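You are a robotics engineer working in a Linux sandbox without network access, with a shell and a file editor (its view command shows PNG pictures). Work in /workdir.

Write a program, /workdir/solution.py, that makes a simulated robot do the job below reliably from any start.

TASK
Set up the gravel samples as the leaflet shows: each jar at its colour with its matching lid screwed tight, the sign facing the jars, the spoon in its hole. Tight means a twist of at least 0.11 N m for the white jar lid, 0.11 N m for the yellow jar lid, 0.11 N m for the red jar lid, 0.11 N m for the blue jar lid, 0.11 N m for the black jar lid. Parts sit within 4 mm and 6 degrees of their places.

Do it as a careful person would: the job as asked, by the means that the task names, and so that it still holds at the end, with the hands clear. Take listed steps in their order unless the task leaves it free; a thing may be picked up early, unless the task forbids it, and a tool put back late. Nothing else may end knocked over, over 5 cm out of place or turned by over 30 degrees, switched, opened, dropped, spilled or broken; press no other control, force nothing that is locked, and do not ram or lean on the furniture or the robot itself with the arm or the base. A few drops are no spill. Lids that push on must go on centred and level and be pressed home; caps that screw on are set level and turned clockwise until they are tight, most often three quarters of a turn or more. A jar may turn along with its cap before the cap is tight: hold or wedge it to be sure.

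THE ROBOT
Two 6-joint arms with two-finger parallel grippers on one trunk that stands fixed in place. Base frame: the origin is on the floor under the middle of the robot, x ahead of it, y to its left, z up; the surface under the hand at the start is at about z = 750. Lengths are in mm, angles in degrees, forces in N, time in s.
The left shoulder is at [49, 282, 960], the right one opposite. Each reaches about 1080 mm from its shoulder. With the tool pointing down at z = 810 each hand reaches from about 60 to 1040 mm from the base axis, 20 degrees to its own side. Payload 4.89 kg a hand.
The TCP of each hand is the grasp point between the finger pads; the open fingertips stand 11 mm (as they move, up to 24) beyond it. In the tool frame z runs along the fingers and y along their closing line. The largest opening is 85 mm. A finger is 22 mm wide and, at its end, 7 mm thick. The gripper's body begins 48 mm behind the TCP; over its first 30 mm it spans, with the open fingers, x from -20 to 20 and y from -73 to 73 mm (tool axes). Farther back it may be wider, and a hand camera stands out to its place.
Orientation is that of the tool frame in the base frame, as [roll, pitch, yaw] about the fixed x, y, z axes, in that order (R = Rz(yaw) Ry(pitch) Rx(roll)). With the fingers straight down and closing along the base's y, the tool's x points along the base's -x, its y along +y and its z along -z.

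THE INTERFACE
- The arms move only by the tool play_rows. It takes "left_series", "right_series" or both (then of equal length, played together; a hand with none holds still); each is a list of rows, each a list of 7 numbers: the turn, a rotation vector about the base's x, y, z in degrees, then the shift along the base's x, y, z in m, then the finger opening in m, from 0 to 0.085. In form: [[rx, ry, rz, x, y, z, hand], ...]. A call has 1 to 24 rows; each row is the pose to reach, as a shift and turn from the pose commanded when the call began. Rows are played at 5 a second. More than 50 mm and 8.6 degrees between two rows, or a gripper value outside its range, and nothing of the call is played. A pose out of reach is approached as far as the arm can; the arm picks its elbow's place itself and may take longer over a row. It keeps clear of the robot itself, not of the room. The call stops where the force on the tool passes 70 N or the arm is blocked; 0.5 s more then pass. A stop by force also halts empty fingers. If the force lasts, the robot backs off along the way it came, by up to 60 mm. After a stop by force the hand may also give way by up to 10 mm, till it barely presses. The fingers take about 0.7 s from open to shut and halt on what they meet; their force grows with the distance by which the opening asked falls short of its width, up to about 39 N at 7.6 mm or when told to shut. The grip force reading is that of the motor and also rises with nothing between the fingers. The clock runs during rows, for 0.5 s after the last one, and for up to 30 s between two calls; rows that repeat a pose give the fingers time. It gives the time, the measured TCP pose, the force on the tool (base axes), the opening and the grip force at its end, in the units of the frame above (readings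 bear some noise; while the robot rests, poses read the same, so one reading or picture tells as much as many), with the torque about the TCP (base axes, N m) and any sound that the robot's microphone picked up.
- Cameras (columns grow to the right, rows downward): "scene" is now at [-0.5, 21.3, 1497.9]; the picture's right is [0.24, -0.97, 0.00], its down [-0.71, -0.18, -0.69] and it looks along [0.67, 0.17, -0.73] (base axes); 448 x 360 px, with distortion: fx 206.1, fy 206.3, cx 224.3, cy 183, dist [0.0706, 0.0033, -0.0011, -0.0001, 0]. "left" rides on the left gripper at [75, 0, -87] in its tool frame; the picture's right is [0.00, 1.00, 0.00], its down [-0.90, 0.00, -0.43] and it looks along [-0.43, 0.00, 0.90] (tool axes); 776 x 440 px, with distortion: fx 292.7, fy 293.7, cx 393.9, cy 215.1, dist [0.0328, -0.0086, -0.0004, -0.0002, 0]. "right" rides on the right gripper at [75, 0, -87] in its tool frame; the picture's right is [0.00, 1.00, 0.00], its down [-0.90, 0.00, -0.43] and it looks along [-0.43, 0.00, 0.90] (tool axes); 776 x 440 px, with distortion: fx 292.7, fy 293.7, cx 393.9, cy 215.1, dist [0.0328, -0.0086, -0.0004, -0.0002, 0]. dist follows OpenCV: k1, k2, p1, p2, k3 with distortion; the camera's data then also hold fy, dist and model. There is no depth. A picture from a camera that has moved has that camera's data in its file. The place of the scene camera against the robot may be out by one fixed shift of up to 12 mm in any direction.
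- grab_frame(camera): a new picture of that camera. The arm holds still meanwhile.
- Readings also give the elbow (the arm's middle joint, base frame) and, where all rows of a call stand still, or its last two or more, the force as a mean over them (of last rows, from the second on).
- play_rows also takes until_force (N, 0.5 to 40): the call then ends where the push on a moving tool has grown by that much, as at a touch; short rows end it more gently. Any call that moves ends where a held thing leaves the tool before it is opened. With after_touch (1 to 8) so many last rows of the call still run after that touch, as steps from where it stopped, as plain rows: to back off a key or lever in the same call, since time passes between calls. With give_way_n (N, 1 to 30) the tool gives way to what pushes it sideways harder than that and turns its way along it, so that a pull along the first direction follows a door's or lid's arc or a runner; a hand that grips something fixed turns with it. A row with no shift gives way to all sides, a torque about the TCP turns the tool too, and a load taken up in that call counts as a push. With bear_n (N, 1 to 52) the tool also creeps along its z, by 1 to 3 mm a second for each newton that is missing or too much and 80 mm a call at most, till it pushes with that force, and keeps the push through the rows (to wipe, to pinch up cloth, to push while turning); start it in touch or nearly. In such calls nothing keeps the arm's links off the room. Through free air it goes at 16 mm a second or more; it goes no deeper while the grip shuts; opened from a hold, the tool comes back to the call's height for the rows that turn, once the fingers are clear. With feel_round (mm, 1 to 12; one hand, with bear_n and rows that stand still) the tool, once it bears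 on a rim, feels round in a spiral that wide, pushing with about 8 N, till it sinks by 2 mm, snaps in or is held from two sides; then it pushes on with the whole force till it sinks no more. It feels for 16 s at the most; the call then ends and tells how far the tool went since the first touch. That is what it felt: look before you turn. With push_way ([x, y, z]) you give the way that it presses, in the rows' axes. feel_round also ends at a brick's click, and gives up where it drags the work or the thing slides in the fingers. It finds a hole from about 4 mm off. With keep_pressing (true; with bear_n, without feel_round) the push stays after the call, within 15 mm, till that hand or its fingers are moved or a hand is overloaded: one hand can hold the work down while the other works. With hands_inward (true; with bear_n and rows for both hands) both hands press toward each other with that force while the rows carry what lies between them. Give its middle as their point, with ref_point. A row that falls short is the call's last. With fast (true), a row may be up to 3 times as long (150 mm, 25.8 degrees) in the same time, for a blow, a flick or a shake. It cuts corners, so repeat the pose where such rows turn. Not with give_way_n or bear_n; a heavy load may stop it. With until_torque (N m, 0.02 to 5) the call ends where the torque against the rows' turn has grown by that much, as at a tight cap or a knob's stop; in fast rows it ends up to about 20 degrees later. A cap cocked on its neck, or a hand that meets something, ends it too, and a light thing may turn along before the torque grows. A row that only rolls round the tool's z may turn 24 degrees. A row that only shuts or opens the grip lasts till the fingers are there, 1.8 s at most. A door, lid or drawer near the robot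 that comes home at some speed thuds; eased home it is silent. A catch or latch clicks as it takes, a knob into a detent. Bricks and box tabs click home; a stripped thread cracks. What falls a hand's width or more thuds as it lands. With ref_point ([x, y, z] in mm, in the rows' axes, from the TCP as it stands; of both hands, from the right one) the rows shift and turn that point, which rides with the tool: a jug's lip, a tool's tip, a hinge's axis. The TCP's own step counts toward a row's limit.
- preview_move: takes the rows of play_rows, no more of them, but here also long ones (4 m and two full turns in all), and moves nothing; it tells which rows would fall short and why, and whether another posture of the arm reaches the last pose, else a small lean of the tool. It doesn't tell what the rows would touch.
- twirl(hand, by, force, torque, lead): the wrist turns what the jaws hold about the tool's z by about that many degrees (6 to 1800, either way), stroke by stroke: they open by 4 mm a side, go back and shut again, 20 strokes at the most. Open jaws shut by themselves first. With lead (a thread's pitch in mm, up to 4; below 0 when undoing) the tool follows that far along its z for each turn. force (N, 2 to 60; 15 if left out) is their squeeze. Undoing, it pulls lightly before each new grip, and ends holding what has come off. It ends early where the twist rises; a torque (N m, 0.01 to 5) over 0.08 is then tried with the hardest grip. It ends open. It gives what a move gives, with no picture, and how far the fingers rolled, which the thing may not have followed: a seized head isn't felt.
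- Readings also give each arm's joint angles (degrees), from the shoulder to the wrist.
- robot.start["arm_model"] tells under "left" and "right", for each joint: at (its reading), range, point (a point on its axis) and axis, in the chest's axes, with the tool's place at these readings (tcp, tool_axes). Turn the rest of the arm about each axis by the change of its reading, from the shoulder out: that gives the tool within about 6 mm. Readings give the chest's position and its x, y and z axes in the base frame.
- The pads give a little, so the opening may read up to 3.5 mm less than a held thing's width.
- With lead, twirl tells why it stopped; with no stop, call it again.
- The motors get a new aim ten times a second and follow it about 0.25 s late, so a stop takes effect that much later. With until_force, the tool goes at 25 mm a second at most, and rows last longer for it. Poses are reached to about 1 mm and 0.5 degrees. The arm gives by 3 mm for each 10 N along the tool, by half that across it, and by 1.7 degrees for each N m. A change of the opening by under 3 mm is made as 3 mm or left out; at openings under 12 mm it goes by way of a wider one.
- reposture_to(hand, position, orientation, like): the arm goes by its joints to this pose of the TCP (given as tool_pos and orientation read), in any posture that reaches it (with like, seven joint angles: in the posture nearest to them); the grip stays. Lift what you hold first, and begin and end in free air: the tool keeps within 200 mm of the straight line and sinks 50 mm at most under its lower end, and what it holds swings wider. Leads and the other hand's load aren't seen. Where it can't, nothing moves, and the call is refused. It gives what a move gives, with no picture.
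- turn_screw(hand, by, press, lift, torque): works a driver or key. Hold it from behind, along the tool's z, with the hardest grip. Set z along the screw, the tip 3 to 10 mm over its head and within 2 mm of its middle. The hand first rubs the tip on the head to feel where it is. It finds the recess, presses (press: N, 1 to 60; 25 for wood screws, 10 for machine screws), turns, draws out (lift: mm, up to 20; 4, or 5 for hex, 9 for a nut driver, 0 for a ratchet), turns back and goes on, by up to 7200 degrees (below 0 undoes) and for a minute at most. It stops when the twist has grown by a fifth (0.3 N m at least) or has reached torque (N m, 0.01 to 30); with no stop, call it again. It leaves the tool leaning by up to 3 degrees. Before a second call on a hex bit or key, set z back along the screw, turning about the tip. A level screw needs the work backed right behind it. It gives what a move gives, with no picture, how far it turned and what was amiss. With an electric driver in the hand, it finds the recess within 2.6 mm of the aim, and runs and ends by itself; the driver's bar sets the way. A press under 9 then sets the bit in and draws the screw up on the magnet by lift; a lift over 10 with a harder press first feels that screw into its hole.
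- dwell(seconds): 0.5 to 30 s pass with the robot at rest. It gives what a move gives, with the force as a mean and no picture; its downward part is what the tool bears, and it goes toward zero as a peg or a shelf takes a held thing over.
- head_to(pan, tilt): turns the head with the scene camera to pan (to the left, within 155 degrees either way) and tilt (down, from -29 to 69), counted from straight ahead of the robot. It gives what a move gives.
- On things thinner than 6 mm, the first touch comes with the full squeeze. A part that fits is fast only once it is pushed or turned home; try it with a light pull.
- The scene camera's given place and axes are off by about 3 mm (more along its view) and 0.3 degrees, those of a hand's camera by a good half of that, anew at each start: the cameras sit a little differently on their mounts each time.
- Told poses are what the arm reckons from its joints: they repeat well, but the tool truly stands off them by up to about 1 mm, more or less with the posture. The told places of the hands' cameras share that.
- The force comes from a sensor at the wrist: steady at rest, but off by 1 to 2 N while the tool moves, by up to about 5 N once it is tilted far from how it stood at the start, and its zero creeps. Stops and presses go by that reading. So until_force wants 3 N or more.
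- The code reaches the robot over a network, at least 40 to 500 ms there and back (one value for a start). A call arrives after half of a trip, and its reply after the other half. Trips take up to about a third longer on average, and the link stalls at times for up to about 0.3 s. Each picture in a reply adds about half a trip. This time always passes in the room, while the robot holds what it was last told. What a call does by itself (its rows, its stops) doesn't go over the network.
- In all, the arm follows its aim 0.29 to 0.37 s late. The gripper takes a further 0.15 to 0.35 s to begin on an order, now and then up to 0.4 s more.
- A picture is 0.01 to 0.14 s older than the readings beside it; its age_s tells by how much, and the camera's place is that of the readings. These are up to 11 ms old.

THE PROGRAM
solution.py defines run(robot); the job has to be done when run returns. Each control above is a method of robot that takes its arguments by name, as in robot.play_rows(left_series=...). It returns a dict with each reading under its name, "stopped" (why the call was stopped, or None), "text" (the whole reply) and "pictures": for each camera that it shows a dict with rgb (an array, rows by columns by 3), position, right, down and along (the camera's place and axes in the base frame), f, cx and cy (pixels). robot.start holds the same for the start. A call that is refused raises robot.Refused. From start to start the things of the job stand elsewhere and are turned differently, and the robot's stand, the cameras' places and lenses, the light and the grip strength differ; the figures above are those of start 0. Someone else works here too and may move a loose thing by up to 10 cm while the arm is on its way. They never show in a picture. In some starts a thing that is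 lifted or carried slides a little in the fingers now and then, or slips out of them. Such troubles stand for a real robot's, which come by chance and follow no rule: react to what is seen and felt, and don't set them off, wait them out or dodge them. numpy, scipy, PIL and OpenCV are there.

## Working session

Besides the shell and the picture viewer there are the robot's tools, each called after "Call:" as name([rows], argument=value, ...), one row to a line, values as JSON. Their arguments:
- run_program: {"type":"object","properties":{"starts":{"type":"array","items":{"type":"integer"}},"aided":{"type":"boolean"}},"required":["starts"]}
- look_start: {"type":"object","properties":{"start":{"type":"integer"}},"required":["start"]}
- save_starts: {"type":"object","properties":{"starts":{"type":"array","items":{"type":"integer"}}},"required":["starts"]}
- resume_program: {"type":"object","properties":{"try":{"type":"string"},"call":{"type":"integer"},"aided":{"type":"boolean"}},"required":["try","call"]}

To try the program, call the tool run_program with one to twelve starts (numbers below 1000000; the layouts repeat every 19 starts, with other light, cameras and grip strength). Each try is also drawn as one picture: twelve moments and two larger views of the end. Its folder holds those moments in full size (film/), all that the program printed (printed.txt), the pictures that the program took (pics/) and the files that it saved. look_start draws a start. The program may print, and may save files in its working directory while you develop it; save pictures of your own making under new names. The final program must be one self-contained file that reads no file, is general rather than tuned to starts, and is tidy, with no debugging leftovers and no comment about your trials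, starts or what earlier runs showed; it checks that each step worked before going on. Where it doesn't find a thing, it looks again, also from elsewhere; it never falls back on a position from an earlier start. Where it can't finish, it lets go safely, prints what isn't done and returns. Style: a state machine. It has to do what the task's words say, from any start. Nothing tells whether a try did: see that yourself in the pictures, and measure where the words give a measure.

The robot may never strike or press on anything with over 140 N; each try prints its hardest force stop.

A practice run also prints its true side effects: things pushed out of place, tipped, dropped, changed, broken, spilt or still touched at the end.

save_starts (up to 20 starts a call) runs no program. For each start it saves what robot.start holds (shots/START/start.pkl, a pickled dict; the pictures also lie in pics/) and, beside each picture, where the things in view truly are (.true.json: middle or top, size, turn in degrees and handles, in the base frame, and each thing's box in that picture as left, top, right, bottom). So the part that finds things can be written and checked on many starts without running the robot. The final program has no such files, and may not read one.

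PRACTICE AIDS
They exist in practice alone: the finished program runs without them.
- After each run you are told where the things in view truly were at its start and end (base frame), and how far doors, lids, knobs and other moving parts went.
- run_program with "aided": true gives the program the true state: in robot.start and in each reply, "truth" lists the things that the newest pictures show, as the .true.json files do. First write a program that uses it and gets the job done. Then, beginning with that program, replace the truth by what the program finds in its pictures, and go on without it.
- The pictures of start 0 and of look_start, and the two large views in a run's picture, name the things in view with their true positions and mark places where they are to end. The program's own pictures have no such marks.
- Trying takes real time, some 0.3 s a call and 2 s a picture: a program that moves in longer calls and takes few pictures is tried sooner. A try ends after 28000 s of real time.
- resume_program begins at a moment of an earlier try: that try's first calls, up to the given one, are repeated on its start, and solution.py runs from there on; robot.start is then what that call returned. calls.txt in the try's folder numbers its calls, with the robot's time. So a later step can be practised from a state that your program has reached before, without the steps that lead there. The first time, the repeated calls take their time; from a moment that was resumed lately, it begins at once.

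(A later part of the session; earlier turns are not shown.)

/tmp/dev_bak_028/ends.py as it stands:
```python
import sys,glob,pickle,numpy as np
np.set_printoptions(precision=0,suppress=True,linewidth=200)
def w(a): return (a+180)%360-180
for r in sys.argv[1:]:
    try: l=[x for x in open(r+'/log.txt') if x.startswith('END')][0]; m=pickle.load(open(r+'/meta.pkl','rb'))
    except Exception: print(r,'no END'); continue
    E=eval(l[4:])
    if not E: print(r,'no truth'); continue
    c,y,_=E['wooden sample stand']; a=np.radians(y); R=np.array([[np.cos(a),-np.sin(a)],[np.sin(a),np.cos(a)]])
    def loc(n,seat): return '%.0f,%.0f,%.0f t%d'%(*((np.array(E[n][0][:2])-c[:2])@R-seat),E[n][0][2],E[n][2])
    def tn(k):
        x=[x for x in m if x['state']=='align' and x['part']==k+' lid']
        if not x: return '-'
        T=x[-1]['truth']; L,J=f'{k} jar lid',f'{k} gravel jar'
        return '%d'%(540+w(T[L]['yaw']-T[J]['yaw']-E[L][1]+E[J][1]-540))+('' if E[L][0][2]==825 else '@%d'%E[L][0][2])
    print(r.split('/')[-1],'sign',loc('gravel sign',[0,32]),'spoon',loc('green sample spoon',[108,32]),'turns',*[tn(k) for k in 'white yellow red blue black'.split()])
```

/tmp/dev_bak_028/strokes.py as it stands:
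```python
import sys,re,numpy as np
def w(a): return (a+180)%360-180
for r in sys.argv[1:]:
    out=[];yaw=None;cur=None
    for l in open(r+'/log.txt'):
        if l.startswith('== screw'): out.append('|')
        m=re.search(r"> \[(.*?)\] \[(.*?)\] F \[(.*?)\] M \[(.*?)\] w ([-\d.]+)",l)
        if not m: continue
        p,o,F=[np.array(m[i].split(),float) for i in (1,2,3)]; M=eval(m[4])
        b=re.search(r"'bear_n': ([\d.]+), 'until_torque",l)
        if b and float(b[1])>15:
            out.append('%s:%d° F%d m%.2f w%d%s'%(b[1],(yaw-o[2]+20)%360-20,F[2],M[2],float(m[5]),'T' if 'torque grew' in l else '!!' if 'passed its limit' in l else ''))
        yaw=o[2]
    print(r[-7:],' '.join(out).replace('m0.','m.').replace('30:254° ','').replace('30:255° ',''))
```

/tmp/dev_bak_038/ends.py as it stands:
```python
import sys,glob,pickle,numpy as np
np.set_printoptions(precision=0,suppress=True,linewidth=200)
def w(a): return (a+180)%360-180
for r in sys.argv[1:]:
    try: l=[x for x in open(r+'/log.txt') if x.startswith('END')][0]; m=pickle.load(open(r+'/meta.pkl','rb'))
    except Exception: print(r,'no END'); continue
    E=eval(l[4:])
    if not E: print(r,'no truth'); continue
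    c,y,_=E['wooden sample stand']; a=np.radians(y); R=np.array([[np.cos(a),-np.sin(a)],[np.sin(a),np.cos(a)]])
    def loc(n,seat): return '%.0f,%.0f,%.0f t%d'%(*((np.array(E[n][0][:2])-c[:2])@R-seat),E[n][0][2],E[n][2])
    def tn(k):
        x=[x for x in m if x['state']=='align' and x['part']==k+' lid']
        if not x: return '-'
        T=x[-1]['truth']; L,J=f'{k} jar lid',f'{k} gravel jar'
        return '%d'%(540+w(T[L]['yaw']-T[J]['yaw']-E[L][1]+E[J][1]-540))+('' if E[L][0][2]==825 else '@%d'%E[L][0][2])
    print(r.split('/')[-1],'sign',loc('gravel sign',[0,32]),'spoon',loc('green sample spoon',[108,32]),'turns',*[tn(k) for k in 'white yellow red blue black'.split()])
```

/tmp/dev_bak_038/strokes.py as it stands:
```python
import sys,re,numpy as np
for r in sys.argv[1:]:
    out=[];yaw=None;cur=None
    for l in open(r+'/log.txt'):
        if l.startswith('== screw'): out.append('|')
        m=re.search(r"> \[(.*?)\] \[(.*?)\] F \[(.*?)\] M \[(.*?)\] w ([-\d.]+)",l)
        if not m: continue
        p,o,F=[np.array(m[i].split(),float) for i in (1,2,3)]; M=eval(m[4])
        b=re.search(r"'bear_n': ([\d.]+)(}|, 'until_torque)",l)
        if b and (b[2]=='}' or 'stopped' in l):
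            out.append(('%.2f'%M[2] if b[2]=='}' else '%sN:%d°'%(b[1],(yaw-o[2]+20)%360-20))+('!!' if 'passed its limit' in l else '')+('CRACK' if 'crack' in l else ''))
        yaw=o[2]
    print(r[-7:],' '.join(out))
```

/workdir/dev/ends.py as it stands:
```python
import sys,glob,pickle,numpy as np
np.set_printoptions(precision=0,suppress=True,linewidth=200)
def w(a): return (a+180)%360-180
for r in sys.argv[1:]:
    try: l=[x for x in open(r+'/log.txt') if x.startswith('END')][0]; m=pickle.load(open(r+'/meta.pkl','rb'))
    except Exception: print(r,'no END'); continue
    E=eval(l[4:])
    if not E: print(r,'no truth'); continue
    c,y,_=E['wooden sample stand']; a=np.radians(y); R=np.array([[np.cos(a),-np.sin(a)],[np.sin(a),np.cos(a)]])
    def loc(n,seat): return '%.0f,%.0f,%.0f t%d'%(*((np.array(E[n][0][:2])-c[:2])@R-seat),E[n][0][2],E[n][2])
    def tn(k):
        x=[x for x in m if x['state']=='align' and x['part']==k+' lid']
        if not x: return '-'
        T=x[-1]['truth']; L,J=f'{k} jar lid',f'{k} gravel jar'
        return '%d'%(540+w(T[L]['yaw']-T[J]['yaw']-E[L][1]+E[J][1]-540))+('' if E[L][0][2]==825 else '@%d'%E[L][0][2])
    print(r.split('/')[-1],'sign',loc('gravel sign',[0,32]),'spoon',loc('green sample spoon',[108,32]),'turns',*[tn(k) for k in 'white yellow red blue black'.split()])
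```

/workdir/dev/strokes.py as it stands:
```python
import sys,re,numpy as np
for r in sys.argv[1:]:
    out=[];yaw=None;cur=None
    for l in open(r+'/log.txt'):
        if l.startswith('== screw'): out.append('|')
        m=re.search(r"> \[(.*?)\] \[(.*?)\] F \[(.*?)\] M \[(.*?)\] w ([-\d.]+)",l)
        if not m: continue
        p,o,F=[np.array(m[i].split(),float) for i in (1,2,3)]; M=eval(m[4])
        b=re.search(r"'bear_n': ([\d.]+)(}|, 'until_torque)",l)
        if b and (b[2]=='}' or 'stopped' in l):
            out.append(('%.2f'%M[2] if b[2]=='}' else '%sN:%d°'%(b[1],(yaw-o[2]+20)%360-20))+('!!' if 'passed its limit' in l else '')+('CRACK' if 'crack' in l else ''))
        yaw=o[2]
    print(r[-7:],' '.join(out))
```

Call:
run_program(starts=[62,63,64,65,66,67,68,69,70,71,72,76], aided=true)

```text
start 62: the program ran to its end; ended at 746 s after 371 calls; force stops 0; side effects: none; picture: runs/038_start62/film.png
truly, at the start (base frame, mm): wooden sample stand middle [782.0, -16.0, 764.0], turned 153.0 degrees; white gravel jar middle [815.0, 192.0, 789.0], turned -90.0 degrees; yellow gravel jar middle [692.0, 328.0, 789.0], turned -90.0 degrees; red gravel jar middle [754.0, 260.0, 789.0], turned -90.0 degrees; blue gravel jar middle [691.0, 192.0, 789.0], turned -90.0 degrees; black gravel jar middle [816.0, 328.0, 789.0], turned -90.0 degrees; gravel sign middle [846.0, -267.0, 816.0], turned -90.0 degrees; green sample spoon middle [839.0, -369.0, 806.0], turned -90.0 degrees; white jar lid middle [696.0, -286.0, 761.0], turned -90.0 degrees; yellow jar lid middle [696.0, -354.0, 761.0], turned -90.0 degrees; red jar lid middle [764.0, -321.0, 761.0], turned -90.0 degrees; blue jar lid middle [764.0, -246.0, 761.0], turned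 -90.0 degrees; black jar lid middle [697.0, -218.0, 761.0], turned -90.0 degrees; lid tray middle [764.0, -286.0, 760.0], turned -90.0 degrees; jar tray middle [754.0, 260.0, 756.0], turned -90.0 degrees
truly, at the end (base frame, mm): wooden sample stand middle [674.0, -33.0, 764.0], turned -90.0 degrees; white gravel jar middle [668.0, 64.0, 793.0], turned -92.0 degrees; yellow gravel jar middle [669.0, 16.0, 793.0], turned -95.0 degrees; red gravel jar middle [668.0, -32.0, 793.0], turned -93.0 degrees; blue gravel jar middle [669.0, -79.0, 793.0], turned -99.0 degrees; black gravel jar middle [668.0, -128.0, 793.0], turned -94.0 degrees; gravel sign middle [708.0, -33.0, 821.0], turned -90.0 degrees; green sample spoon middle [706.0, -141.0, 810.0], turned -91.0 degrees; white jar lid middle [668.0, 64.0, 825.0], turned -174.0 degrees; yellow jar lid middle [669.0, 16.0, 825.0], turned 166.0 degrees; red jar lid middle [668.0, -32.0, 825.0], turned -173.0 degrees; blue jar lid middle [669.0, -79.0, 825.0], turned -179.0 degrees; black jar lid middle [668.0, -128.0, 825.0], turned 166.0 degrees; lid tray middle [762.0, -286.0, 760.0], turned -90.0 degrees; jar tray middle [753.0, 260.0, 756.0], turned -90.0 degrees
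truly, parts that move: on/off key slides from 0 (shut) to 2 (open) mm: -0 at the start, -0 to -0 on the way, -0 at the end; tare key slides from 0 (shut) to 2 (open) mm: -0 at the start, -0 to -0 on the way, -0 at the end; tape roll turns from 0 (shut) to 360 (open) degrees: 0 at the start, 0 to 0 on the way, 0 at the end
All parts are in place.
t 745.8 calls 371 cpu 39

start 63: the program ran to its end; ended at 745 s after 346 calls; force stops 0; side effects: none; picture: runs/038_start63/film.png
truly, at the start (base frame, mm): wooden sample stand middle [800.0, -27.0, 764.0], turned -137.0 degrees; white gravel jar middle [838.0, 177.0, 789.0], turned -97.0 degrees; yellow gravel jar middle [731.0, 327.0, 789.0], turned -97.0 degrees; red gravel jar middle [784.0, 252.0, 789.0], turned -97.0 degrees; blue gravel jar middle [714.0, 192.0, 789.0], turned -97.0 degrees; black gravel jar middle [854.0, 312.0, 789.0], turned -97.0 degrees; gravel sign middle [851.0, -250.0, 816.0], turned -90.0 degrees; green sample spoon middle [845.0, -352.0, 806.0], turned -90.0 degrees; white jar lid middle [702.0, -270.0, 761.0], turned -90.0 degrees; yellow jar lid middle [702.0, -338.0, 761.0], turned -90.0 degrees; red jar lid middle [770.0, -305.0, 761.0], turned -90.0 degrees; blue jar lid middle [770.0, -230.0, 761.0], turned -90.0 degrees; black jar lid middle [702.0, -202.0, 761.0], turned -90.0 degrees; jar tray middle [784.0, 252.0, 756.0], turned -97.0 degrees; lid tray middle [770.0, -270.0, 760.0], turned -90.0 degrees
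truly, at the end (base frame, mm): wooden sample stand middle [802.0, -26.0, 764.0], turned -137.0 degrees; white gravel jar middle [869.0, 44.0, 793.0], turned -111.0 degrees; yellow gravel jar middle [834.0, 12.0, 793.0], turned -155.0 degrees; red gravel jar middle [798.0, -21.0, 793.0], turned -143.0 degrees; blue gravel jar middle [764.0, -55.0, 793.0], turned -143.0 degrees; black gravel jar middle [728.0, -86.0, 793.0], turned -159.0 degrees; gravel sign middle [826.0, -50.0, 821.0], turned -137.0 degrees; green sample spoon middle [746.0, -123.0, 810.0], turned -137.0 degrees; white jar lid middle [869.0, 44.0, 825.0], turned 100.0 degrees; yellow jar lid middle [834.0, 12.0, 825.0], turned 125.0 degrees; red jar lid middle [798.0, -21.0, 825.0], turned 138.0 degrees; blue jar lid middle [764.0, -55.0, 825.0], turned 138.0 degrees; black jar lid middle [728.0, -86.0, 825.0], turned 101.0 degrees; lid tray middle [767.0, -270.0, 760.0], turned -90.0 degrees; jar tray middle [784.0, 252.0, 756.0], turned -97.0 degrees
truly, parts that move: on/off key slides from 0 (shut) to 2 (open) mm: -0 at the start, -0 to -0 on the way, -0 at the end; tare key slides from 0 (shut) to 2 (open) mm: -0 at the start, -0 to -0 on the way, -0 at the end; tape roll turns from 0 (shut) to 360 (open) degrees: 0 at the start, 0 to 0 on the way, 0 at the end
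All parts are in place.
t 745.1 calls 346 cpu 32

start 64: the program ran to its end; ended at 865 s after 378 calls; force stops 0; side effects: none; picture: runs/038_start64/film.png
truly, at the start (base frame, mm): wooden sample stand middle [776.0, 114.0, 764.0], turned 29.0 degrees; white gravel jar middle [834.0, 319.0, 789.0], turned -101.0 degrees; yellow gravel jar middle [737.0, 476.0, 789.0], turned -101.0 degrees; red gravel jar middle [786.0, 398.0, 789.0], turned -101.0 degrees; blue gravel jar middle [712.0, 342.0, 789.0], turned -101.0 degrees; black gravel jar middle [859.0, 453.0, 789.0], turned -101.0 degrees; gravel sign middle [851.0, -100.0, 816.0], turned -90.0 degrees; green sample spoon middle [845.0, -202.0, 806.0], turned -90.0 degrees; white jar lid middle [702.0, -120.0, 761.0], turned -90.0 degrees; yellow jar lid middle [702.0, -188.0, 761.0], turned -90.0 degrees; red jar lid middle [770.0, -155.0, 761.0], turned -90.0 degrees; blue jar lid middle [770.0, -80.0, 761.0], turned -90.0 degrees; black jar lid middle [702.0, -52.0, 761.0], turned -90.0 degrees; lid tray middle [770.0, -120.0, 760.0], turned -90.0 degrees; tare key middle [944.0, -265.0, 777.0], slid to -0.0 (shut 0.0, open 2.0); on/off key middle [953.0, -237.0, 777.0], slid to -0.0 (shut 0.0, open 2.0)
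truly, at the end (base frame, mm): wooden sample stand middle [675.0, 130.0, 764.0], turned -90.0 degrees; white gravel jar middle [670.0, 227.0, 793.0], turned -94.0 degrees; yellow gravel jar middle [670.0, 179.0, 793.0], turned -94.0 degrees; red gravel jar middle [670.0, 131.0, 793.0], turned -92.0 degrees; blue gravel jar middle [670.0, 83.0, 793.0], turned -115.0 degrees; black gravel jar middle [670.0, 35.0, 793.0], turned -93.0 degrees; gravel sign middle [708.0, 131.0, 820.0], turned -90.0 degrees; green sample spoon middle [707.0, 23.0, 810.0], turned -90.0 degrees; white jar lid middle [670.0, 227.0, 825.0], turned 175.0 degrees; yellow jar lid middle [670.0, 179.0, 825.0], turned -175.0 degrees; red jar lid middle [670.0, 131.0, 825.0], turned -179.0 degrees; blue jar lid middle [670.0, 83.0, 825.0], turned -175.0 degrees; black jar lid middle [670.0, 35.0, 825.0], turned 167.0 degrees; jar tray middle [786.0, 398.0, 756.0], turned -101.0 degrees
truly, parts that move: tare key slides from 0 (shut) to 2 (open) mm: -0 at the start, -0 to -0 on the way, -0 at the end; on/off key slides from 0 (shut) to 2 (open) mm: -0 at the start, -0 to -0 on the way, -0 at the end; right near flap turns from 90 (shut) to 0 (open) degrees: 0.1 at the start, 0.1 to 0.1 on the way, 0.1 at the end
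carry (red jar): the left hand was stopped: stopped in row 4 (left hand): the held thing left the tool; the commanded pose is now the measured one
All parts are in place.
t 864.5 calls 378 cpu 59

start 65: the program ran to its end; ended at 805 s after 350 calls; force stops 0; side effects: none; picture: runs/038_start65/film.png
truly, at the start (base frame, mm): wooden sample stand middle [788.0, 151.0, 764.0], turned -68.0 degrees; white gravel jar middle [832.0, 350.0, 789.0], turned -88.0 degrees; yellow gravel jar middle [704.0, 483.0, 789.0], turned -88.0 degrees; red gravel jar middle [768.0, 417.0, 789.0], turned -88.0 degrees; blue gravel jar middle [708.0, 347.0, 789.0], turned -88.0 degrees; black gravel jar middle [828.0, 486.0, 789.0], turned -88.0 degrees; gravel sign middle [844.0, -103.0, 816.0], turned -92.0 degrees; green sample spoon middle [834.0, -205.0, 806.0], turned -92.0 degrees; white jar lid middle [694.0, -117.0, 761.0], turned -92.0 degrees; yellow jar lid middle [691.0, -185.0, 761.0], turned -92.0 degrees; red jar lid middle [760.0, -155.0, 761.0], turned -92.0 degrees; blue jar lid middle [763.0, -80.0, 761.0], turned -92.0 degrees; black jar lid middle [696.0, -49.0, 761.0], turned -92.0 degrees; jar tray middle [768.0, 417.0, 756.0], turned -88.0 degrees; lid tray middle [762.0, -120.0, 760.0], turned -92.0 degrees
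truly, at the end (base frame, mm): wooden sample stand middle [671.0, 133.0, 764.0], turned -91.0 degrees; white gravel jar middle [665.0, 229.0, 793.0], turned -93.0 degrees; yellow gravel jar middle [665.0, 182.0, 793.0], turned -93.0 degrees; red gravel jar middle [666.0, 134.0, 793.0], turned -97.0 degrees; blue gravel jar middle [665.0, 86.0, 793.0], turned -97.0 degrees; black gravel jar middle [665.0, 38.0, 793.0], turned -98.0 degrees; gravel sign middle [703.0, 134.0, 820.0], turned -91.0 degrees; green sample spoon middle [703.0, 24.0, 810.0], turned -91.0 degrees; white jar lid middle [665.0, 229.0, 825.0], turned -174.0 degrees; yellow jar lid middle [665.0, 182.0, 825.0], turned -174.0 degrees; red jar lid middle [666.0, 134.0, 825.0], turned 177.0 degrees; blue jar lid middle [665.0, 86.0, 825.0], turned 177.0 degrees; black jar lid middle [665.0, 38.0, 825.0], turned 163.0 degrees; jar tray middle [768.0, 417.0, 756.0], turned -88.0 degrees; lid tray middle [761.0, -120.0, 760.0], turned -92.0 degrees
truly, parts that move: on/off key slides from 0 (shut) to 2 (open) mm: -0 at the start, -0 to -0 on the way, -0 at the end; tare key slides from 0 (shut) to 2 (open) mm: -0 at the start, -0 to -0 on the way, -0 at the end; tape roll turns from 0 (shut) to 360 (open) degrees: 0 at the start, 0 to 0 on the way, 0 at the end
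All parts are in place.
t 805.3 calls 350 cpu 54

start 66: the program ran to its end; ended at 852 s after 352 calls; force stops 0; side effects: none; picture: runs/038_start66/film.png
truly, at the start (base frame, mm): wooden sample stand middle [874.0, 100.0, 764.0], turned -133.0 degrees; white gravel jar middle [929.0, 305.0, 789.0], turned -85.0 degrees; yellow gravel jar middle [794.0, 430.0, 789.0], turned -85.0 degrees; red gravel jar middle [861.0, 368.0, 789.0], turned -85.0 degrees; blue gravel jar middle [805.0, 295.0, 789.0], turned -85.0 degrees; black gravel jar middle [917.0, 441.0, 789.0], turned -85.0 degrees; gravel sign middle [901.0, -150.0, 816.0], turned -90.0 degrees; green sample spoon middle [895.0, -252.0, 806.0], turned -90.0 degrees; white jar lid middle [752.0, -170.0, 761.0], turned -90.0 degrees; yellow jar lid middle [752.0, -238.0, 761.0], turned -90.0 degrees; red jar lid middle [820.0, -205.0, 761.0], turned -90.0 degrees; blue jar lid middle [820.0, -130.0, 761.0], turned -90.0 degrees; black jar lid middle [752.0, -102.0, 761.0], turned -90.0 degrees; jar tray middle [861.0, 368.0, 756.0], turned -85.0 degrees; lid tray middle [820.0, -170.0, 760.0], turned -90.0 degrees
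truly, at the end (base frame, mm): wooden sample stand middle [727.0, 83.0, 764.0], turned -90.0 degrees; white gravel jar middle [721.0, 180.0, 793.0], turned -92.0 degrees; yellow gravel jar middle [721.0, 132.0, 793.0], turned -93.0 degrees; red gravel jar middle [722.0, 84.0, 793.0], turned -96.0 degrees; blue gravel jar middle [721.0, 36.0, 793.0], turned -96.0 degrees; black gravel jar middle [721.0, -12.0, 793.0], turned -94.0 degrees; gravel sign middle [756.0, 83.0, 821.0], turned -90.0 degrees; green sample spoon middle [759.0, -25.0, 810.0], turned -90.0 degrees; white jar lid middle [721.0, 180.0, 825.0], turned 169.0 degrees; yellow jar lid middle [721.0, 132.0, 825.0], turned -173.0 degrees; red jar lid middle [722.0, 84.0, 825.0], turned 174.0 degrees; blue jar lid middle [721.0, 36.0, 825.0], turned 178.0 degrees; black jar lid middle [721.0, -12.0, 825.0], turned 166.0 degrees; jar tray middle [861.0, 368.0, 756.0], turned -85.0 degrees
truly, parts that move: on/off key slides from 0 (shut) to 2 (open) mm: -0 at the start, -0 to -0 on the way, -0 at the end; tare key slides from 0 (shut) to 2 (open) mm: -0 at the start, -0 to -0 on the way, -0 at the end; right near flap turns from 90 (shut) to 0 (open) degrees: 0.1 at the start, 0.1 to 0.1 on the way, 0.1 at the end
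All parts are in place.
t 851.8 calls 352 cpu 41

start 67: the program ran to its end; ended at 821 s after 380 calls; force stops 0; side effects: none; picture: runs/038_start67/film.png
truly, at the start (base frame, mm): wooden sample stand middle [833.0, 39.0, 764.0], turned 159.0 degrees; white gravel jar middle [928.0, 244.0, 789.0], turned -92.0 degrees; yellow gravel jar middle [808.0, 384.0, 789.0], turned -92.0 degrees; red gravel jar middle [868.0, 314.0, 789.0], turned -92.0 degrees; blue gravel jar middle [804.0, 248.0, 789.0], turned -92.0 degrees; black gravel jar middle [932.0, 380.0, 789.0], turned -92.0 degrees; gravel sign middle [895.0, -204.0, 816.0], turned -93.0 degrees; green sample spoon middle [884.0, -305.0, 806.0], turned -93.0 degrees; white jar lid middle [745.0, -216.0, 761.0], turned -93.0 degrees; yellow jar lid middle [742.0, -284.0, 761.0], turned -93.0 degrees; red jar lid middle [811.0, -255.0, 761.0], turned -93.0 degrees; blue jar lid middle [815.0, -180.0, 761.0], turned -93.0 degrees; black jar lid middle [749.0, -148.0, 761.0], turned -93.0 degrees; lid tray middle [813.0, -220.0, 760.0], turned -93.0 degrees
truly, at the end (base frame, mm): wooden sample stand middle [721.0, 35.0, 764.0], turned -90.0 degrees; white gravel jar middle [714.0, 131.0, 793.0], turned -98.0 degrees; yellow gravel jar middle [715.0, 84.0, 793.0], turned -105.0 degrees; red gravel jar middle [715.0, 35.0, 793.0], turned -98.0 degrees; blue gravel jar middle [716.0, -13.0, 793.0], turned -103.0 degrees; black gravel jar middle [716.0, -60.0, 793.0], turned -105.0 degrees; gravel sign middle [752.0, 36.0, 820.0], turned -90.0 degrees; green sample spoon middle [753.0, -73.0, 810.0], turned -90.0 degrees; white jar lid middle [714.0, 131.0, 825.0],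 turned -177.0 degrees; yellow jar lid middle [715.0, 84.0, 825.0], turned 174.0 degrees; red jar lid middle [715.0, 35.0, 825.0], turned -179.0 degrees; blue jar lid middle [716.0, -13.0, 825.0], turned -178.0 degrees; black jar lid middle [716.0, -60.0, 825.0], turned 162.0 degrees; lid tray middle [812.0, -219.0, 760.0], turned -93.0 degrees; jar tray middle [868.0, 314.0, 756.0], turned -92.0 degrees
truly, parts that move: on/off key slides from 0 (shut) to 2 (open) mm: -0 at the start, -0 to -0 on the way, -0 at the end; tare key slides from 0 (shut) to 2 (open) mm: -0 at the start, -0 to -0 on the way, -0 at the end; tape roll turns from 0 (shut) to 360 (open) degrees: 0 at the start, 0 to 0 on the way, 0 at the end
All parts are in place.
t 820.9 calls 380 cpu 55

start 68: the program ran to its end; ended at 861 s after 370 calls; force stops 0; side effects: none; picture: runs/038_start68/film.png
truly, at the start (base frame, mm): wooden sample stand middle [849.0, 40.0, 764.0], turned -2.0 degrees; white gravel jar middle [902.0, 233.0, 789.0], turned -83.0 degrees; yellow gravel jar middle [763.0, 353.0, 789.0], turned -83.0 degrees; red gravel jar middle [832.0, 293.0, 789.0], turned -83.0 degrees; blue gravel jar middle [779.0, 218.0, 789.0], turned -83.0 degrees; black gravel jar middle [886.0, 368.0, 789.0], turned -83.0 degrees; gravel sign middle [889.0, -158.0, 816.0], turned -91.0 degrees; green sample spoon middle [880.0, -260.0, 806.0], turned -91.0 degrees; white jar lid middle [739.0, -175.0, 761.0], turned -91.0 degrees; yellow jar lid middle [738.0, -243.0, 761.0], turned -91.0 degrees; red jar lid middle [806.0, -211.0, 761.0], turned -91.0 degrees; blue jar lid middle [808.0, -136.0, 761.0], turned -91.0 degrees; black jar lid middle [740.0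, -107.0, 761.0], turned -91.0 degrees; jar tray middle [832.0, 293.0, 756.0], turned -83.0 degrees
truly, at the end (base frame, mm): wooden sample stand middle [790.0, 64.0, 764.0], turned -141.0 degrees; white gravel jar middle [862.0, 130.0, 793.0], turned -146.0 degrees; yellow gravel jar middle [825.0, 99.0, 793.0], turned -148.0 degrees; red gravel jar middle [787.0, 70.0, 793.0], turned -146.0 degrees; blue gravel jar middle [750.0, 39.0, 793.0], turned -144.0 degrees; black gravel jar middle [712.0, 9.0, 793.0], turned -144.0 degrees; gravel sign middle [809.0, 41.0, 821.0], turned -141.0 degrees; green sample spoon middle [726.0, -29.0, 810.0], turned -141.0 degrees; white jar lid middle [862.0, 130.0, 825.0], turned 114.0 degrees; yellow jar lid middle [825.0, 99.0, 825.0], turned 113.0 degrees; red jar lid middle [787.0, 70.0, 825.0], turned 135.0 degrees; blue jar lid middle [750.0, 39.0, 825.0], turned 136.0 degrees; black jar lid middle [712.0, 9.0, 825.0], turned 117.0 degrees; jar tray middle [832.0, 293.0, 756.0], turned -83.0 degrees; lid tray middle [807.0, -176.0, 760.0], turned -91.0 degrees
truly, parts that move: on/off key slides from 0 (shut) to 2 (open) mm: -0 at the start, -0 to -0 on the way, -0 at the end; tare key slides from 0 (shut) to 2 (open) mm: -0 at the start, -0 to -0 on the way, -0 at the end; tape roll turns from 0 (shut) to 360 (open) degrees: 0 at the start, 0 to 0 on the way, 0 at the end
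All parts are in place.
t 860.9 calls 370 cpu 39

start 69: the program ran to its end; ended at 890 s after 369 calls; force stops 0; side effects: none; picture: runs/038_start69/film.png
truly, at the start (base frame, mm): wooden sample stand middle [799.0, 6.0, 764.0], turned -25.0 degrees; white gravel jar middle [836.0, 167.0, 789.0], turned -88.0 degrees; yellow gravel jar middle [707.0, 299.0, 789.0], turned -88.0 degrees; red gravel jar middle [772.0, 233.0, 789.0], turned -88.0 degrees; blue gravel jar middle [712.0, 163.0, 789.0], turned -88.0 degrees; black gravel jar middle [831.0, 303.0, 789.0], turned -88.0 degrees; gravel sign middle [831.0, -262.0, 816.0], turned -88.0 degrees; green sample spoon middle [829.0, -364.0, 806.0], turned -88.0 degrees; white jar lid middle [682.0, -289.0, 761.0], turned -88.0 degrees; yellow jar lid middle [685.0, -356.0, 761.0], turned -88.0 degrees; red jar lid middle [752.0, -321.0, 761.0], turned -88.0 degrees; blue jar lid middle [748.0, -246.0, 761.0], turned -88.0 degrees; black jar lid middle [679.0, -221.0, 761.0], turned -88.0 degrees; lid tray middle [750.0, -286.0, 760.0], turned -88.0 degrees; tare key middle [944.0, -415.0, 777.0], slid to -0.0 (shut 0.0, open 2.0); on/off key middle [953.0, -387.0, 777.0], slid to -0.0 (shut 0.0, open 2.0)
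truly, at the end (base frame, mm): wooden sample stand middle [670.0, -32.0, 764.0], turned -90.0 degrees; white gravel jar middle [665.0, 65.0, 793.0], turned -94.0 degrees; yellow gravel jar middle [665.0, 17.0, 793.0], turned -112.0 degrees; red gravel jar middle [665.0, -32.0, 793.0], turned -98.0 degrees; blue gravel jar middle [665.0, -79.0, 793.0], turned -97.0 degrees; black gravel jar middle [665.0, -127.0, 793.0], turned -109.0 degrees; gravel sign middle [704.0, -33.0, 821.0], turned -90.0 degrees; green sample spoon middle [702.0, -140.0, 810.0], turned -90.0 degrees; white jar lid middle [665.0, 65.0, 825.0], turned -174.0 degrees; yellow jar lid middle [665.0, 17.0, 825.0], turned 148.0 degrees; red jar lid middle [665.0, -32.0, 825.0], turned -177.0 degrees; blue jar lid middle [665.0, -79.0, 825.0], turned -178.0 degrees; black jar lid middle [665.0, -127.0, 825.0], turned 155.0 degrees; lid tray middle [748.0, -286.0, 760.0], turned -87.0 degrees; jar tray middle [772.0, 233.0, 756.0], turned -88.0 degrees
truly, parts that move: tare key slides from 0 (shut) to 2 (open) mm: -0 at the start, -0 to -0 on the way, -0 at the end; on/off key slides from 0 (shut) to 2 (open) mm: -0 at the start, -0 to -0 on the way, -0 at the end; tape roll turns from 0 (shut) to 360 (open) degrees: 0 at the start, 0 to 0 on the way, 0 at the end
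carry (black jar): the left hand was stopped: stopped in row 7 (left hand): the held thing left the tool; the commanded pose is now the measured one
All parts are in place.
t 890.0 calls 369 cpu 56

start 70: the program ran to its end; ended at 769 s after 346 calls; force stops 0; side effects: none; picture: runs/038_start70/film.png
truly, at the start (base frame, mm): wooden sample stand middle [842.0, 118.0, 764.0], turned 149.0 degrees; white gravel jar middle [877.0, 297.0, 789.0], turned -93.0 degrees; yellow gravel jar middle [762.0, 440.0, 789.0], turned -93.0 degrees; red gravel jar middle [819.0, 369.0, 789.0], turned -93.0 degrees; blue gravel jar middle [753.0, 305.0, 789.0], turned -93.0 degrees; black gravel jar middle [885.0, 433.0, 789.0], turned -93.0 degrees; gravel sign middle [895.0, -120.0, 816.0], turned -92.0 degrees; green sample spoon middle [884.0, -221.0, 806.0], turned -92.0 degrees; white jar lid middle [745.0, -133.0, 761.0], turned -92.0 degrees; yellow jar lid middle [742.0, -201.0, 761.0], turned -92.0 degrees; red jar lid middle [811.0, -171.0, 761.0], turned -92.0 degrees; blue jar lid middle [814.0, -96.0, 761.0], turned -92.0 degrees; black jar lid middle [748.0, -66.0, 761.0], turned -92.0 degrees; jar tray middle [819.0, 369.0, 756.0], turned -93.0 degrees; twisted tape scrap middle [965.0, 568.0, 753.0], turned -112.0 degrees; tape strip middle [1078.0, 483.0, 801.0], turned -79.0 degrees
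truly, at the end (base frame, mm): wooden sample stand middle [727.0, 121.0, 764.0], turned -90.0 degrees; white gravel jar middle [723.0, 218.0, 793.0], turned -92.0 degrees; yellow gravel jar middle [722.0, 170.0, 793.0], turned -96.0 degrees; red gravel jar middle [721.0, 122.0, 793.0], turned -101.0 degrees; blue gravel jar middle [722.0, 74.0, 793.0], turned -96.0 degrees; black gravel jar middle [722.0, 26.0, 793.0], turned -94.0 degrees; gravel sign middle [759.0, 120.0, 820.0], turned -90.0 degrees; green sample spoon middle [759.0, 12.0, 810.0], turned -90.0 degrees; white jar lid middle [723.0, 218.0, 825.0], turned 108.0 degrees; yellow jar lid middle [722.0, 170.0, 825.0], turned 166.0 degrees; red jar lid middle [721.0, 122.0, 825.0], turned 179.0 degrees; blue jar lid middle [722.0, 74.0, 825.0], turned 177.0 degrees; black jar lid middle [722.0, 26.0, 825.0], turned 166.0 degrees; jar tray middle [819.0, 369.0, 756.0], turned -93.0 degrees
truly, parts that move: on/off key slides from 0 (shut) to 2 (open) mm: -0 at the start, -0 to -0 on the way, -0 at the end; tare key slides from 0 (shut) to 2 (open) mm: -0 at the start, -0 to -0 on the way, -0 at the end; tape roll turns from 0 (shut) to 360 (open) degrees: 0 at the start, 0 to 0 on the way, 0 at the end
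All parts are in place.
t 769.2 calls 346 cpu 43

start 71: the program ran to its end; ended at 856 s after 380 calls; force stops 1, the hardest at 70 N; side effects: none; picture: runs/038_start71/film.png
truly, at the start (base frame, mm): wooden sample stand middle [845.0, 151.0, 764.0], turned 16.0 degrees; white gravel jar middle [858.0, 355.0, 789.0], turned -90.0 degrees; yellow gravel jar middle [733.0, 490.0, 789.0], turned -90.0 degrees; red gravel jar middle [796.0, 422.0, 789.0], turned -90.0 degrees; blue gravel jar middle [734.0, 354.0, 789.0], turned -90.0 degrees; black gravel jar middle [857.0, 491.0, 789.0], turned -90.0 degrees; gravel sign middle [901.0, -100.0, 816.0], turned -90.0 degrees; green sample spoon middle [895.0, -202.0, 806.0], turned -90.0 degrees; white jar lid middle [752.0, -120.0, 761.0], turned -90.0 degrees; yellow jar lid middle [752.0, -188.0, 761.0], turned -90.0 degrees; red jar lid middle [820.0, -155.0, 761.0], turned -90.0 degrees; blue jar lid middle [820.0, -80.0, 761.0], turned -90.0 degrees; black jar lid middle [752.0, -52.0, 761.0], turned -90.0 degrees; lid tray middle [820.0, -120.0, 760.0], turned -90.0 degrees; jar tray middle [796.0, 422.0, 756.0], turned -90.0 degrees; tare key middle [994.0, -265.0, 777.0], slid to -0.0 (shut 0.0, open 2.0)
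truly, at the end (base frame, mm): wooden sample stand middle [721.0, 132.0, 764.0], turned -91.0 degrees; white gravel jar middle [717.0, 229.0, 793.0], turned -102.0 degrees; yellow gravel jar middle [716.0, 181.0, 793.0], turned -100.0 degrees; red gravel jar middle [716.0, 133.0, 793.0], turned -104.0 degrees; blue gravel jar middle [715.0, 85.0, 793.0], turned -100.0 degrees; black gravel jar middle [714.0, 37.0, 793.0], turned -107.0 degrees; gravel sign middle [753.0, 131.0, 820.0], turned -91.0 degrees; green sample spoon middle [752.0, 23.0, 810.0], turned -91.0 degrees; white jar lid middle [717.0, 229.0, 825.0], turned 97.0 degrees; yellow jar lid middle [716.0, 181.0, 825.0], turned 180.0 degrees; red jar lid middle [716.0, 133.0, 825.0], turned 155.0 degrees; blue jar lid middle [715.0, 85.0, 825.0], turned 177.0 degrees; black jar lid middle [714.0, 37.0, 825.0], turned 153.0 degrees; jar tray middle [796.0, 422.0, 756.0], turned -90.0 degrees
truly, parts that move: tare key slides from 0 (shut) to 2 (open) mm: -0 at the start, -0 to -0 on the way, -0 at the end; on/off key slides from 0 (shut) to 2 (open) mm: -0 at the start, -0 to -0 on the way, -0 at the end; tape roll turns from 0 (shut) to 360 (open) degrees: 0 at the start, 0 to 0 on the way, 0 at the end
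All parts are in place.
t 856.3 calls 380 cpu 49

start 72: the program ran to its end; ended at 822 s after 379 calls; force stops 0; side effects: none; picture: runs/038_start72/film.png
truly, at the start (base frame, mm): wooden sample stand middle [754.0, 26.0, 764.0], turned 2.0 degrees; white gravel jar middle [777.0, 203.0, 789.0], turned -98.0 degrees; yellow gravel jar middle [672.0, 354.0, 789.0], turned -98.0 degrees; red gravel jar middle [724.0, 279.0, 789.0], turned -98.0 degrees; blue gravel jar middle [654.0, 219.0, 789.0], turned -98.0 degrees; black gravel jar middle [795.0, 338.0, 789.0], turned -98.0 degrees; gravel sign middle [785.0, -185.0, 816.0], turned -93.0 degrees; green sample spoon middle [772.0, -286.0, 806.0], turned -93.0 degrees; white jar lid middle [634.0, -196.0, 761.0], turned -93.0 degrees; yellow jar lid middle [630.0, -264.0, 761.0], turned -93.0 degrees; red jar lid middle [700.0, -235.0, 761.0], turned -93.0 degrees; blue jar lid middle [705.0, -160.0, 761.0], turned -93.0 degrees; black jar lid middle [639.0, -128.0, 761.0], turned -93.0 degrees; lid tray middle [702.0, -200.0, 760.0], turned -93.0 degrees; jar tray middle [724.0, 279.0, 756.0], turned -98.0 degrees; on/off key middle [903.0, -337.0, 777.0], slid to -0.0 (shut 0.0, open 2.0)
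truly, at the end (base frame, mm): wooden sample stand middle [776.0, 43.0, 764.0], turned -141.0 degrees; white gravel jar middle [847.0, 109.0, 793.0], turned -146.0 degrees; yellow gravel jar middle [809.0, 80.0, 793.0], turned -146.0 degrees; red gravel jar middle [772.0, 49.0, 793.0], turned -148.0 degrees; blue gravel jar middle [735.0, 19.0, 793.0], turned -146.0 degrees; black gravel jar middle [698.0, -12.0, 793.0], turned -147.0 degrees; gravel sign middle [796.0, 19.0, 820.0], turned -141.0 degrees; green sample spoon middle [711.0, -50.0, 810.0], turned -141.0 degrees; white jar lid middle [847.0, 109.0, 825.0], turned 115.0 degrees; yellow jar lid middle [809.0, 80.0, 825.0], turned 134.0 degrees; red jar lid middle [772.0, 49.0, 825.0], turned 132.0 degrees; blue jar lid middle [735.0, 19.0, 825.0], turned 134.0 degrees; black jar lid middle [698.0, -12.0, 825.0], turned 113.0 degrees; jar tray middle [724.0, 279.0, 756.0], turned -98.0 degrees; lid tray middle [703.0, -200.0, 760.0], turned -93.0 degrees; tare key middle [894.0, -365.0, 777.0], slid to -0.0 (shut 0.0, open 2.0)
truly, parts that move: on/off key slides from 0 (shut) to 2 (open) mm: -0 at the start, -0 to -0 on the way, -0 at the end; tare key slides from 0 (shut) to 2 (open) mm: -0 at the start, -0 to -0 on the way, -0 at the end
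All parts are in place.
t 822.0 calls 379 cpu 39

start 76: the program ran to its end; ended at 770 s after 361 calls; force stops 0; side effects: none; picture: runs/038_start76/film.png
truly, at the start (base frame, mm): wooden sample stand middle [695.0, 45.0, 764.0], turned -4.0 degrees; white gravel jar middle [728.0, 270.0, 789.0], turned -85.0 degrees; yellow gravel jar middle [592.0, 394.0, 789.0], turned -85.0 degrees; red gravel jar middle [660.0, 332.0, 789.0], turned -85.0 degrees; blue gravel jar middle [605.0, 258.0, 789.0], turned -85.0 degrees; black gravel jar middle [715.0, 405.0, 789.0], turned -85.0 degrees; gravel sign middle [751.0, -150.0, 816.0], turned -90.0 degrees; green sample spoon middle [745.0, -252.0, 806.0], turned -90.0 degrees; white jar lid middle [602.0, -170.0, 761.0], turned -90.0 degrees; yellow jar lid middle [602.0, -238.0, 761.0], turned -90.0 degrees; red jar lid middle [670.0, -205.0, 761.0], turned -90.0 degrees; blue jar lid middle [670.0, -130.0, 761.0], turned -90.0 degrees; black jar lid middle [602.0, -102.0, 761.0], turned -90.0 degrees; jar tray middle [660.0, 332.0, 756.0], turned -85.0 degrees; lid tray middle [670.0, -170.0, 760.0], turned -90.0 degrees; tare key middle [844.0, -315.0, 777.0], slid to -0.0 (shut 0.0, open 2.0)
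truly, at the end (base frame, mm): wooden sample stand middle [646.0, 82.0, 764.0], turned -90.0 degrees; white gravel jar middle [642.0, 179.0, 793.0], turned -97.0 degrees; yellow gravel jar middle [641.0, 131.0, 793.0], turned -95.0 degrees; red gravel jar middle [641.0, 84.0, 793.0], turned -98.0 degrees; blue gravel jar middle [641.0, 36.0, 793.0], turned -97.0 degrees; black gravel jar middle [641.0, -13.0, 793.0], turned -140.0 degrees; gravel sign middle [678.0, 83.0, 820.0], turned -90.0 degrees; green sample spoon middle [678.0, -26.0, 810.0], turned -91.0 degrees; white jar lid middle [642.0, 179.0, 825.0], turned -177.0 degrees; yellow jar lid middle [641.0, 131.0, 825.0], turned 164.0 degrees; red jar lid middle [641.0, 84.0, 825.0], turned -179.0 degrees; blue jar lid middle [641.0, 36.0, 825.0], turned -178.0 degrees; black jar lid middle [641.0, -13.0, 825.0], turned 164.0 degrees; jar tray middle [660.0, 332.0, 756.0], turned -85.0 degrees; lid tray middle [672.0, -171.0, 760.0], turned -90.0 degrees; tare key middle [844.0, -315.0, 777.0], slid to -0.0 (shut 0.0, open 2.0)
truly, parts that move: tare key slides from 0 (shut) to 2 (open) mm: -0 at the start, -0 to -0 on the way, -0 at the end; on/off key slides from 0 (shut) to 2 (open) mm: -0 at the start, -0 to -0 on the way, -0 at the end
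All parts are in place.
t 769.9 calls 361 cpu 72
```

```bash
cd /workdir; grep -m1 -B5 -A9 "stops so far" runs/038_start71/log.txt | sed 's/  */ /g' | cut -c1-235; python3 dev/ends.py runs/038* | cut -c1-170; python3 dev/strokes.py runs/038* | cut -c1-150
```

```text
 248 t554.7 r 2r [ 0. 0. 0. 0. 0. 17. 0.] > [713.3 128.6 865.2] [179.9 -0.3 111.2] F [-0.3 -0.7 0.4] M [0.11, -0.02, -0.01] w 0.0 20.1 
 249 t560.0 r 22r [ 0. -0.3 175.2 0.1 0.4 3. 0. ] > [713.5 129.1 868.2] [179.8 0.2 -73.7] F [-0.7 -0.3 0.3] M [0.02, -0.06, -0.01] w 0.0 20.1 
 250 t563.1 r 11r [ 0.1 0.1 79.6 0. 0.2 1.4 0. ] > [713.2 129.1 869.3] [179.7 0.3 5.8] F [-0.5 -0.5 0.4] M [0.07, -0.04, 0.01] w 0.0 20.5 
 251 t565.7 r 10r [ 0. 0. 0. 0. 0. -19. 0.] {'until_force': 4} > [713.8 129.4 858. ] [179.7 0.2 5.8] F [-0.9 -0.8 1.7] M [0.07, -0.05, 0.01] w 0.0 14.9 stopped in row 9 (right hand): TOUCH; the commanded pose now lies on the row's line
 252 t570.1 r 17r [ -0. -0. -255. 0. 0. 0. 0.] {'bear_n': 30, 'until_torque': 0.135} > [714.9 128.5 855.4] [179.3 0.2 111. ] F [-3.8 -6.9 29.2] M [-0.09, 0.04, 0.03] w 0.0 15.0 
 253 t573.9 r 17r [ -0. -0. -55. 0. 0. 0. 0.] {'bear_n': 38} > [715.4 130. 855.7] [179.2 0. 70.6] F [-2. -0.4 4.3] M [0.02, -0.05, 0.01] w 0.0 15.5 stops so far: 1, the hardest at 70 N stopped in row 16 (right hand): the force on the t
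 254 t575.2 r 2r [ 0. 0. 0. 0. 0. 11.2 0. ] > [715.2 129.9 865. ] [179.2 0. 70.6] F [-1. -0.1 -0.4] M [0.02, -0.12, -0.02] w 0.0 20.4 stops so far: 1, the hardest at 70 N
 255 t580.5 r 22r [ -0.7 0.3 175.6 -1.1 -0.4 2.7 0. ] > [714.2 130. 868. ] [ 179.6 -0.1 -113.7] F [-0.6 0. 0.6] M [0.01, -0.05, -0.01] w 0.0 20.0 stops so far: 1, the hardest at 70 N
 256 t584.6 r 16r [ 0.2 -0.3 119.8 -0.7 -0.3 1.9 0. ] > [714. 129.7 870.4] [-179.8 0.1 6. ] F [-0.4 0.4 0.8] M [-0.06, -0.03, 0.0] w 0.0 20.2 stops so far: 1, the hardest at 70 N
 257 t585.9 r 2r [ 0. 0. 0. -0.5 -0.4 0. 0. ] > [713. 129. 870.4] [-179.8 0.1 6. ] F [-0.3 -0.1 0.8] M [0.03, -0.02, 0.0] w 0.0 20.5 stops so far: 1, the hardest at 70 N
 258 t588.8 r 10r [ 0. 0. 0. 0. 0. -19. 0.] {'until_force': 4} > [713.3 129.2 855.5] [-179.8 0.1 6. ] F [-0.6 -0.1 1.3] M [-0.03, -0.01, 0.01] w 0.0 14.8 stops so far: 1, the hardest at 70 N stopped in row 10 (right hand): TOUCH; the c
 259 t590.5 r 17r [ -0. -0. -255. 0. 0. 0. 0.] {'bear_n': 30, 'until_torque': 0.135} > [713.8 130.2 855.6] [-180. -0.2 2.4] F [0. 0.1 2.8] M [0.09, 0.05, 0.01] w 0.0 18.2 stops so far: 1, the hardest at 70 N stopped in row 5 (right han
 260 t594.9 r 17r [ -0. -0. -55. 0. 0. 0. 0.] {'bear_n': 40} > [716.1 130.9 854.6] [-179.1 -0.3 -51.5] F [-3.5 -1.8 39.9] M [0.08, 0.11, 0.23] w 0.0 14.7 stops so far: 1, the hardest at 70 N
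 261 t596.2 r 2r [ 0. 0. 0. 0. 0. 28.9 0. ] > [714.3 130. 861. ] [179.9 -0.4 -52. ] F [ 0.3 -0.5 0. ] M [0.06, 0.06, -0.01] w 0.0 20.0 stops so far: 1, the hardest at 70 N
 262 t598.3 r 6r [ 0. 0. 0. 0. 0. 50. 0.] > [714.1 129.9 911.2] [179.9 -0.4 -52. ] F [-0.3 -0.5 0.1] M [0.06, 0.0, -0.02] w 0.0 20.5 stops so far: 1, the hardest at 70 N
038_start62 sign 0,2,821 t2 spoon 0,-0,810 t0 turns 541 539 539 539 539
038_start63 sign -1,2,821 t2 spoon -1,1,810 t0 turns 540 540 539 539 540
038_start64 sign -1,1,820 t0 spoon -1,-0,810 t0 turns 540 540 540 540 540
038_start65 sign -2,-0,820 t0 spoon 0,2,810 t0 turns 541 541 539 540 539
038_start66 sign 0,-3,821 t2 spoon 0,-0,810 t0 turns 540 540 540 540 540
038_start67 sign -1,-1,820 t0 spoon 0,-0,810 t0 turns 539 540 540 540 540
038_start68 sign -0,-2,821 t2 spoon 0,-0,810 t0 turns 540 539 539 540 540
038_start69 sign 1,2,821 t2 spoon 0,-0,810 t0 turns 539 539 539 540 540
038_start70 sign 1,0,820 t0 spoon 1,-0,810 t0 turns 540 539 540 540 541
038_start71 sign 0,0,820 t0 spoon 0,1,810 t0 turns 540 540 540 540 540
038_start72 sign -0,-1,820 t0 spoon 1,-1,810 t0 turns 539 540 540 540 540
038_start76 sign -1,0,820 t0 spoon 0,-0,810 t0 turns 540 540 540 540 540
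start62 | 0.20 | 0.15 | 0.20 | 0.16 | 0.19
start63 | 0.25 | 0.18 | 0.23 | 0.17 | 0.14
start64 | 0.22 | 0.21 | 0.23 | 0.24 | 0.21
start65 | 0.23 | 0.23 | 0.17 | 0.17 | 0.16
start66 | 0.24 | 0.21 | 0.20 | 0.23 | 0.24
start67 | 0.19 | 0.26 | 0.18 | 0.18 | 0.22
start68 | 0.23 | 0.19 | 0.19 | 0.20 | 0.20
start69 | 0.22 | 0.24 | 0.22 | 0.20 | 0.23
start70 | 0.23 | 0.22 | 0.22 | 0.21 | 0.22
start71 | 0.14 30N:2° 0.14 | 0.17 | 0.01!! 30N:3° 0.23 | 0.24 | 0.22
start72 | 0.20 | 0.20 | 0.23 | 0.22 | 0.24
start76 | 0.17 | 0.19 | 0.16 | 0.18 | 0.22
```

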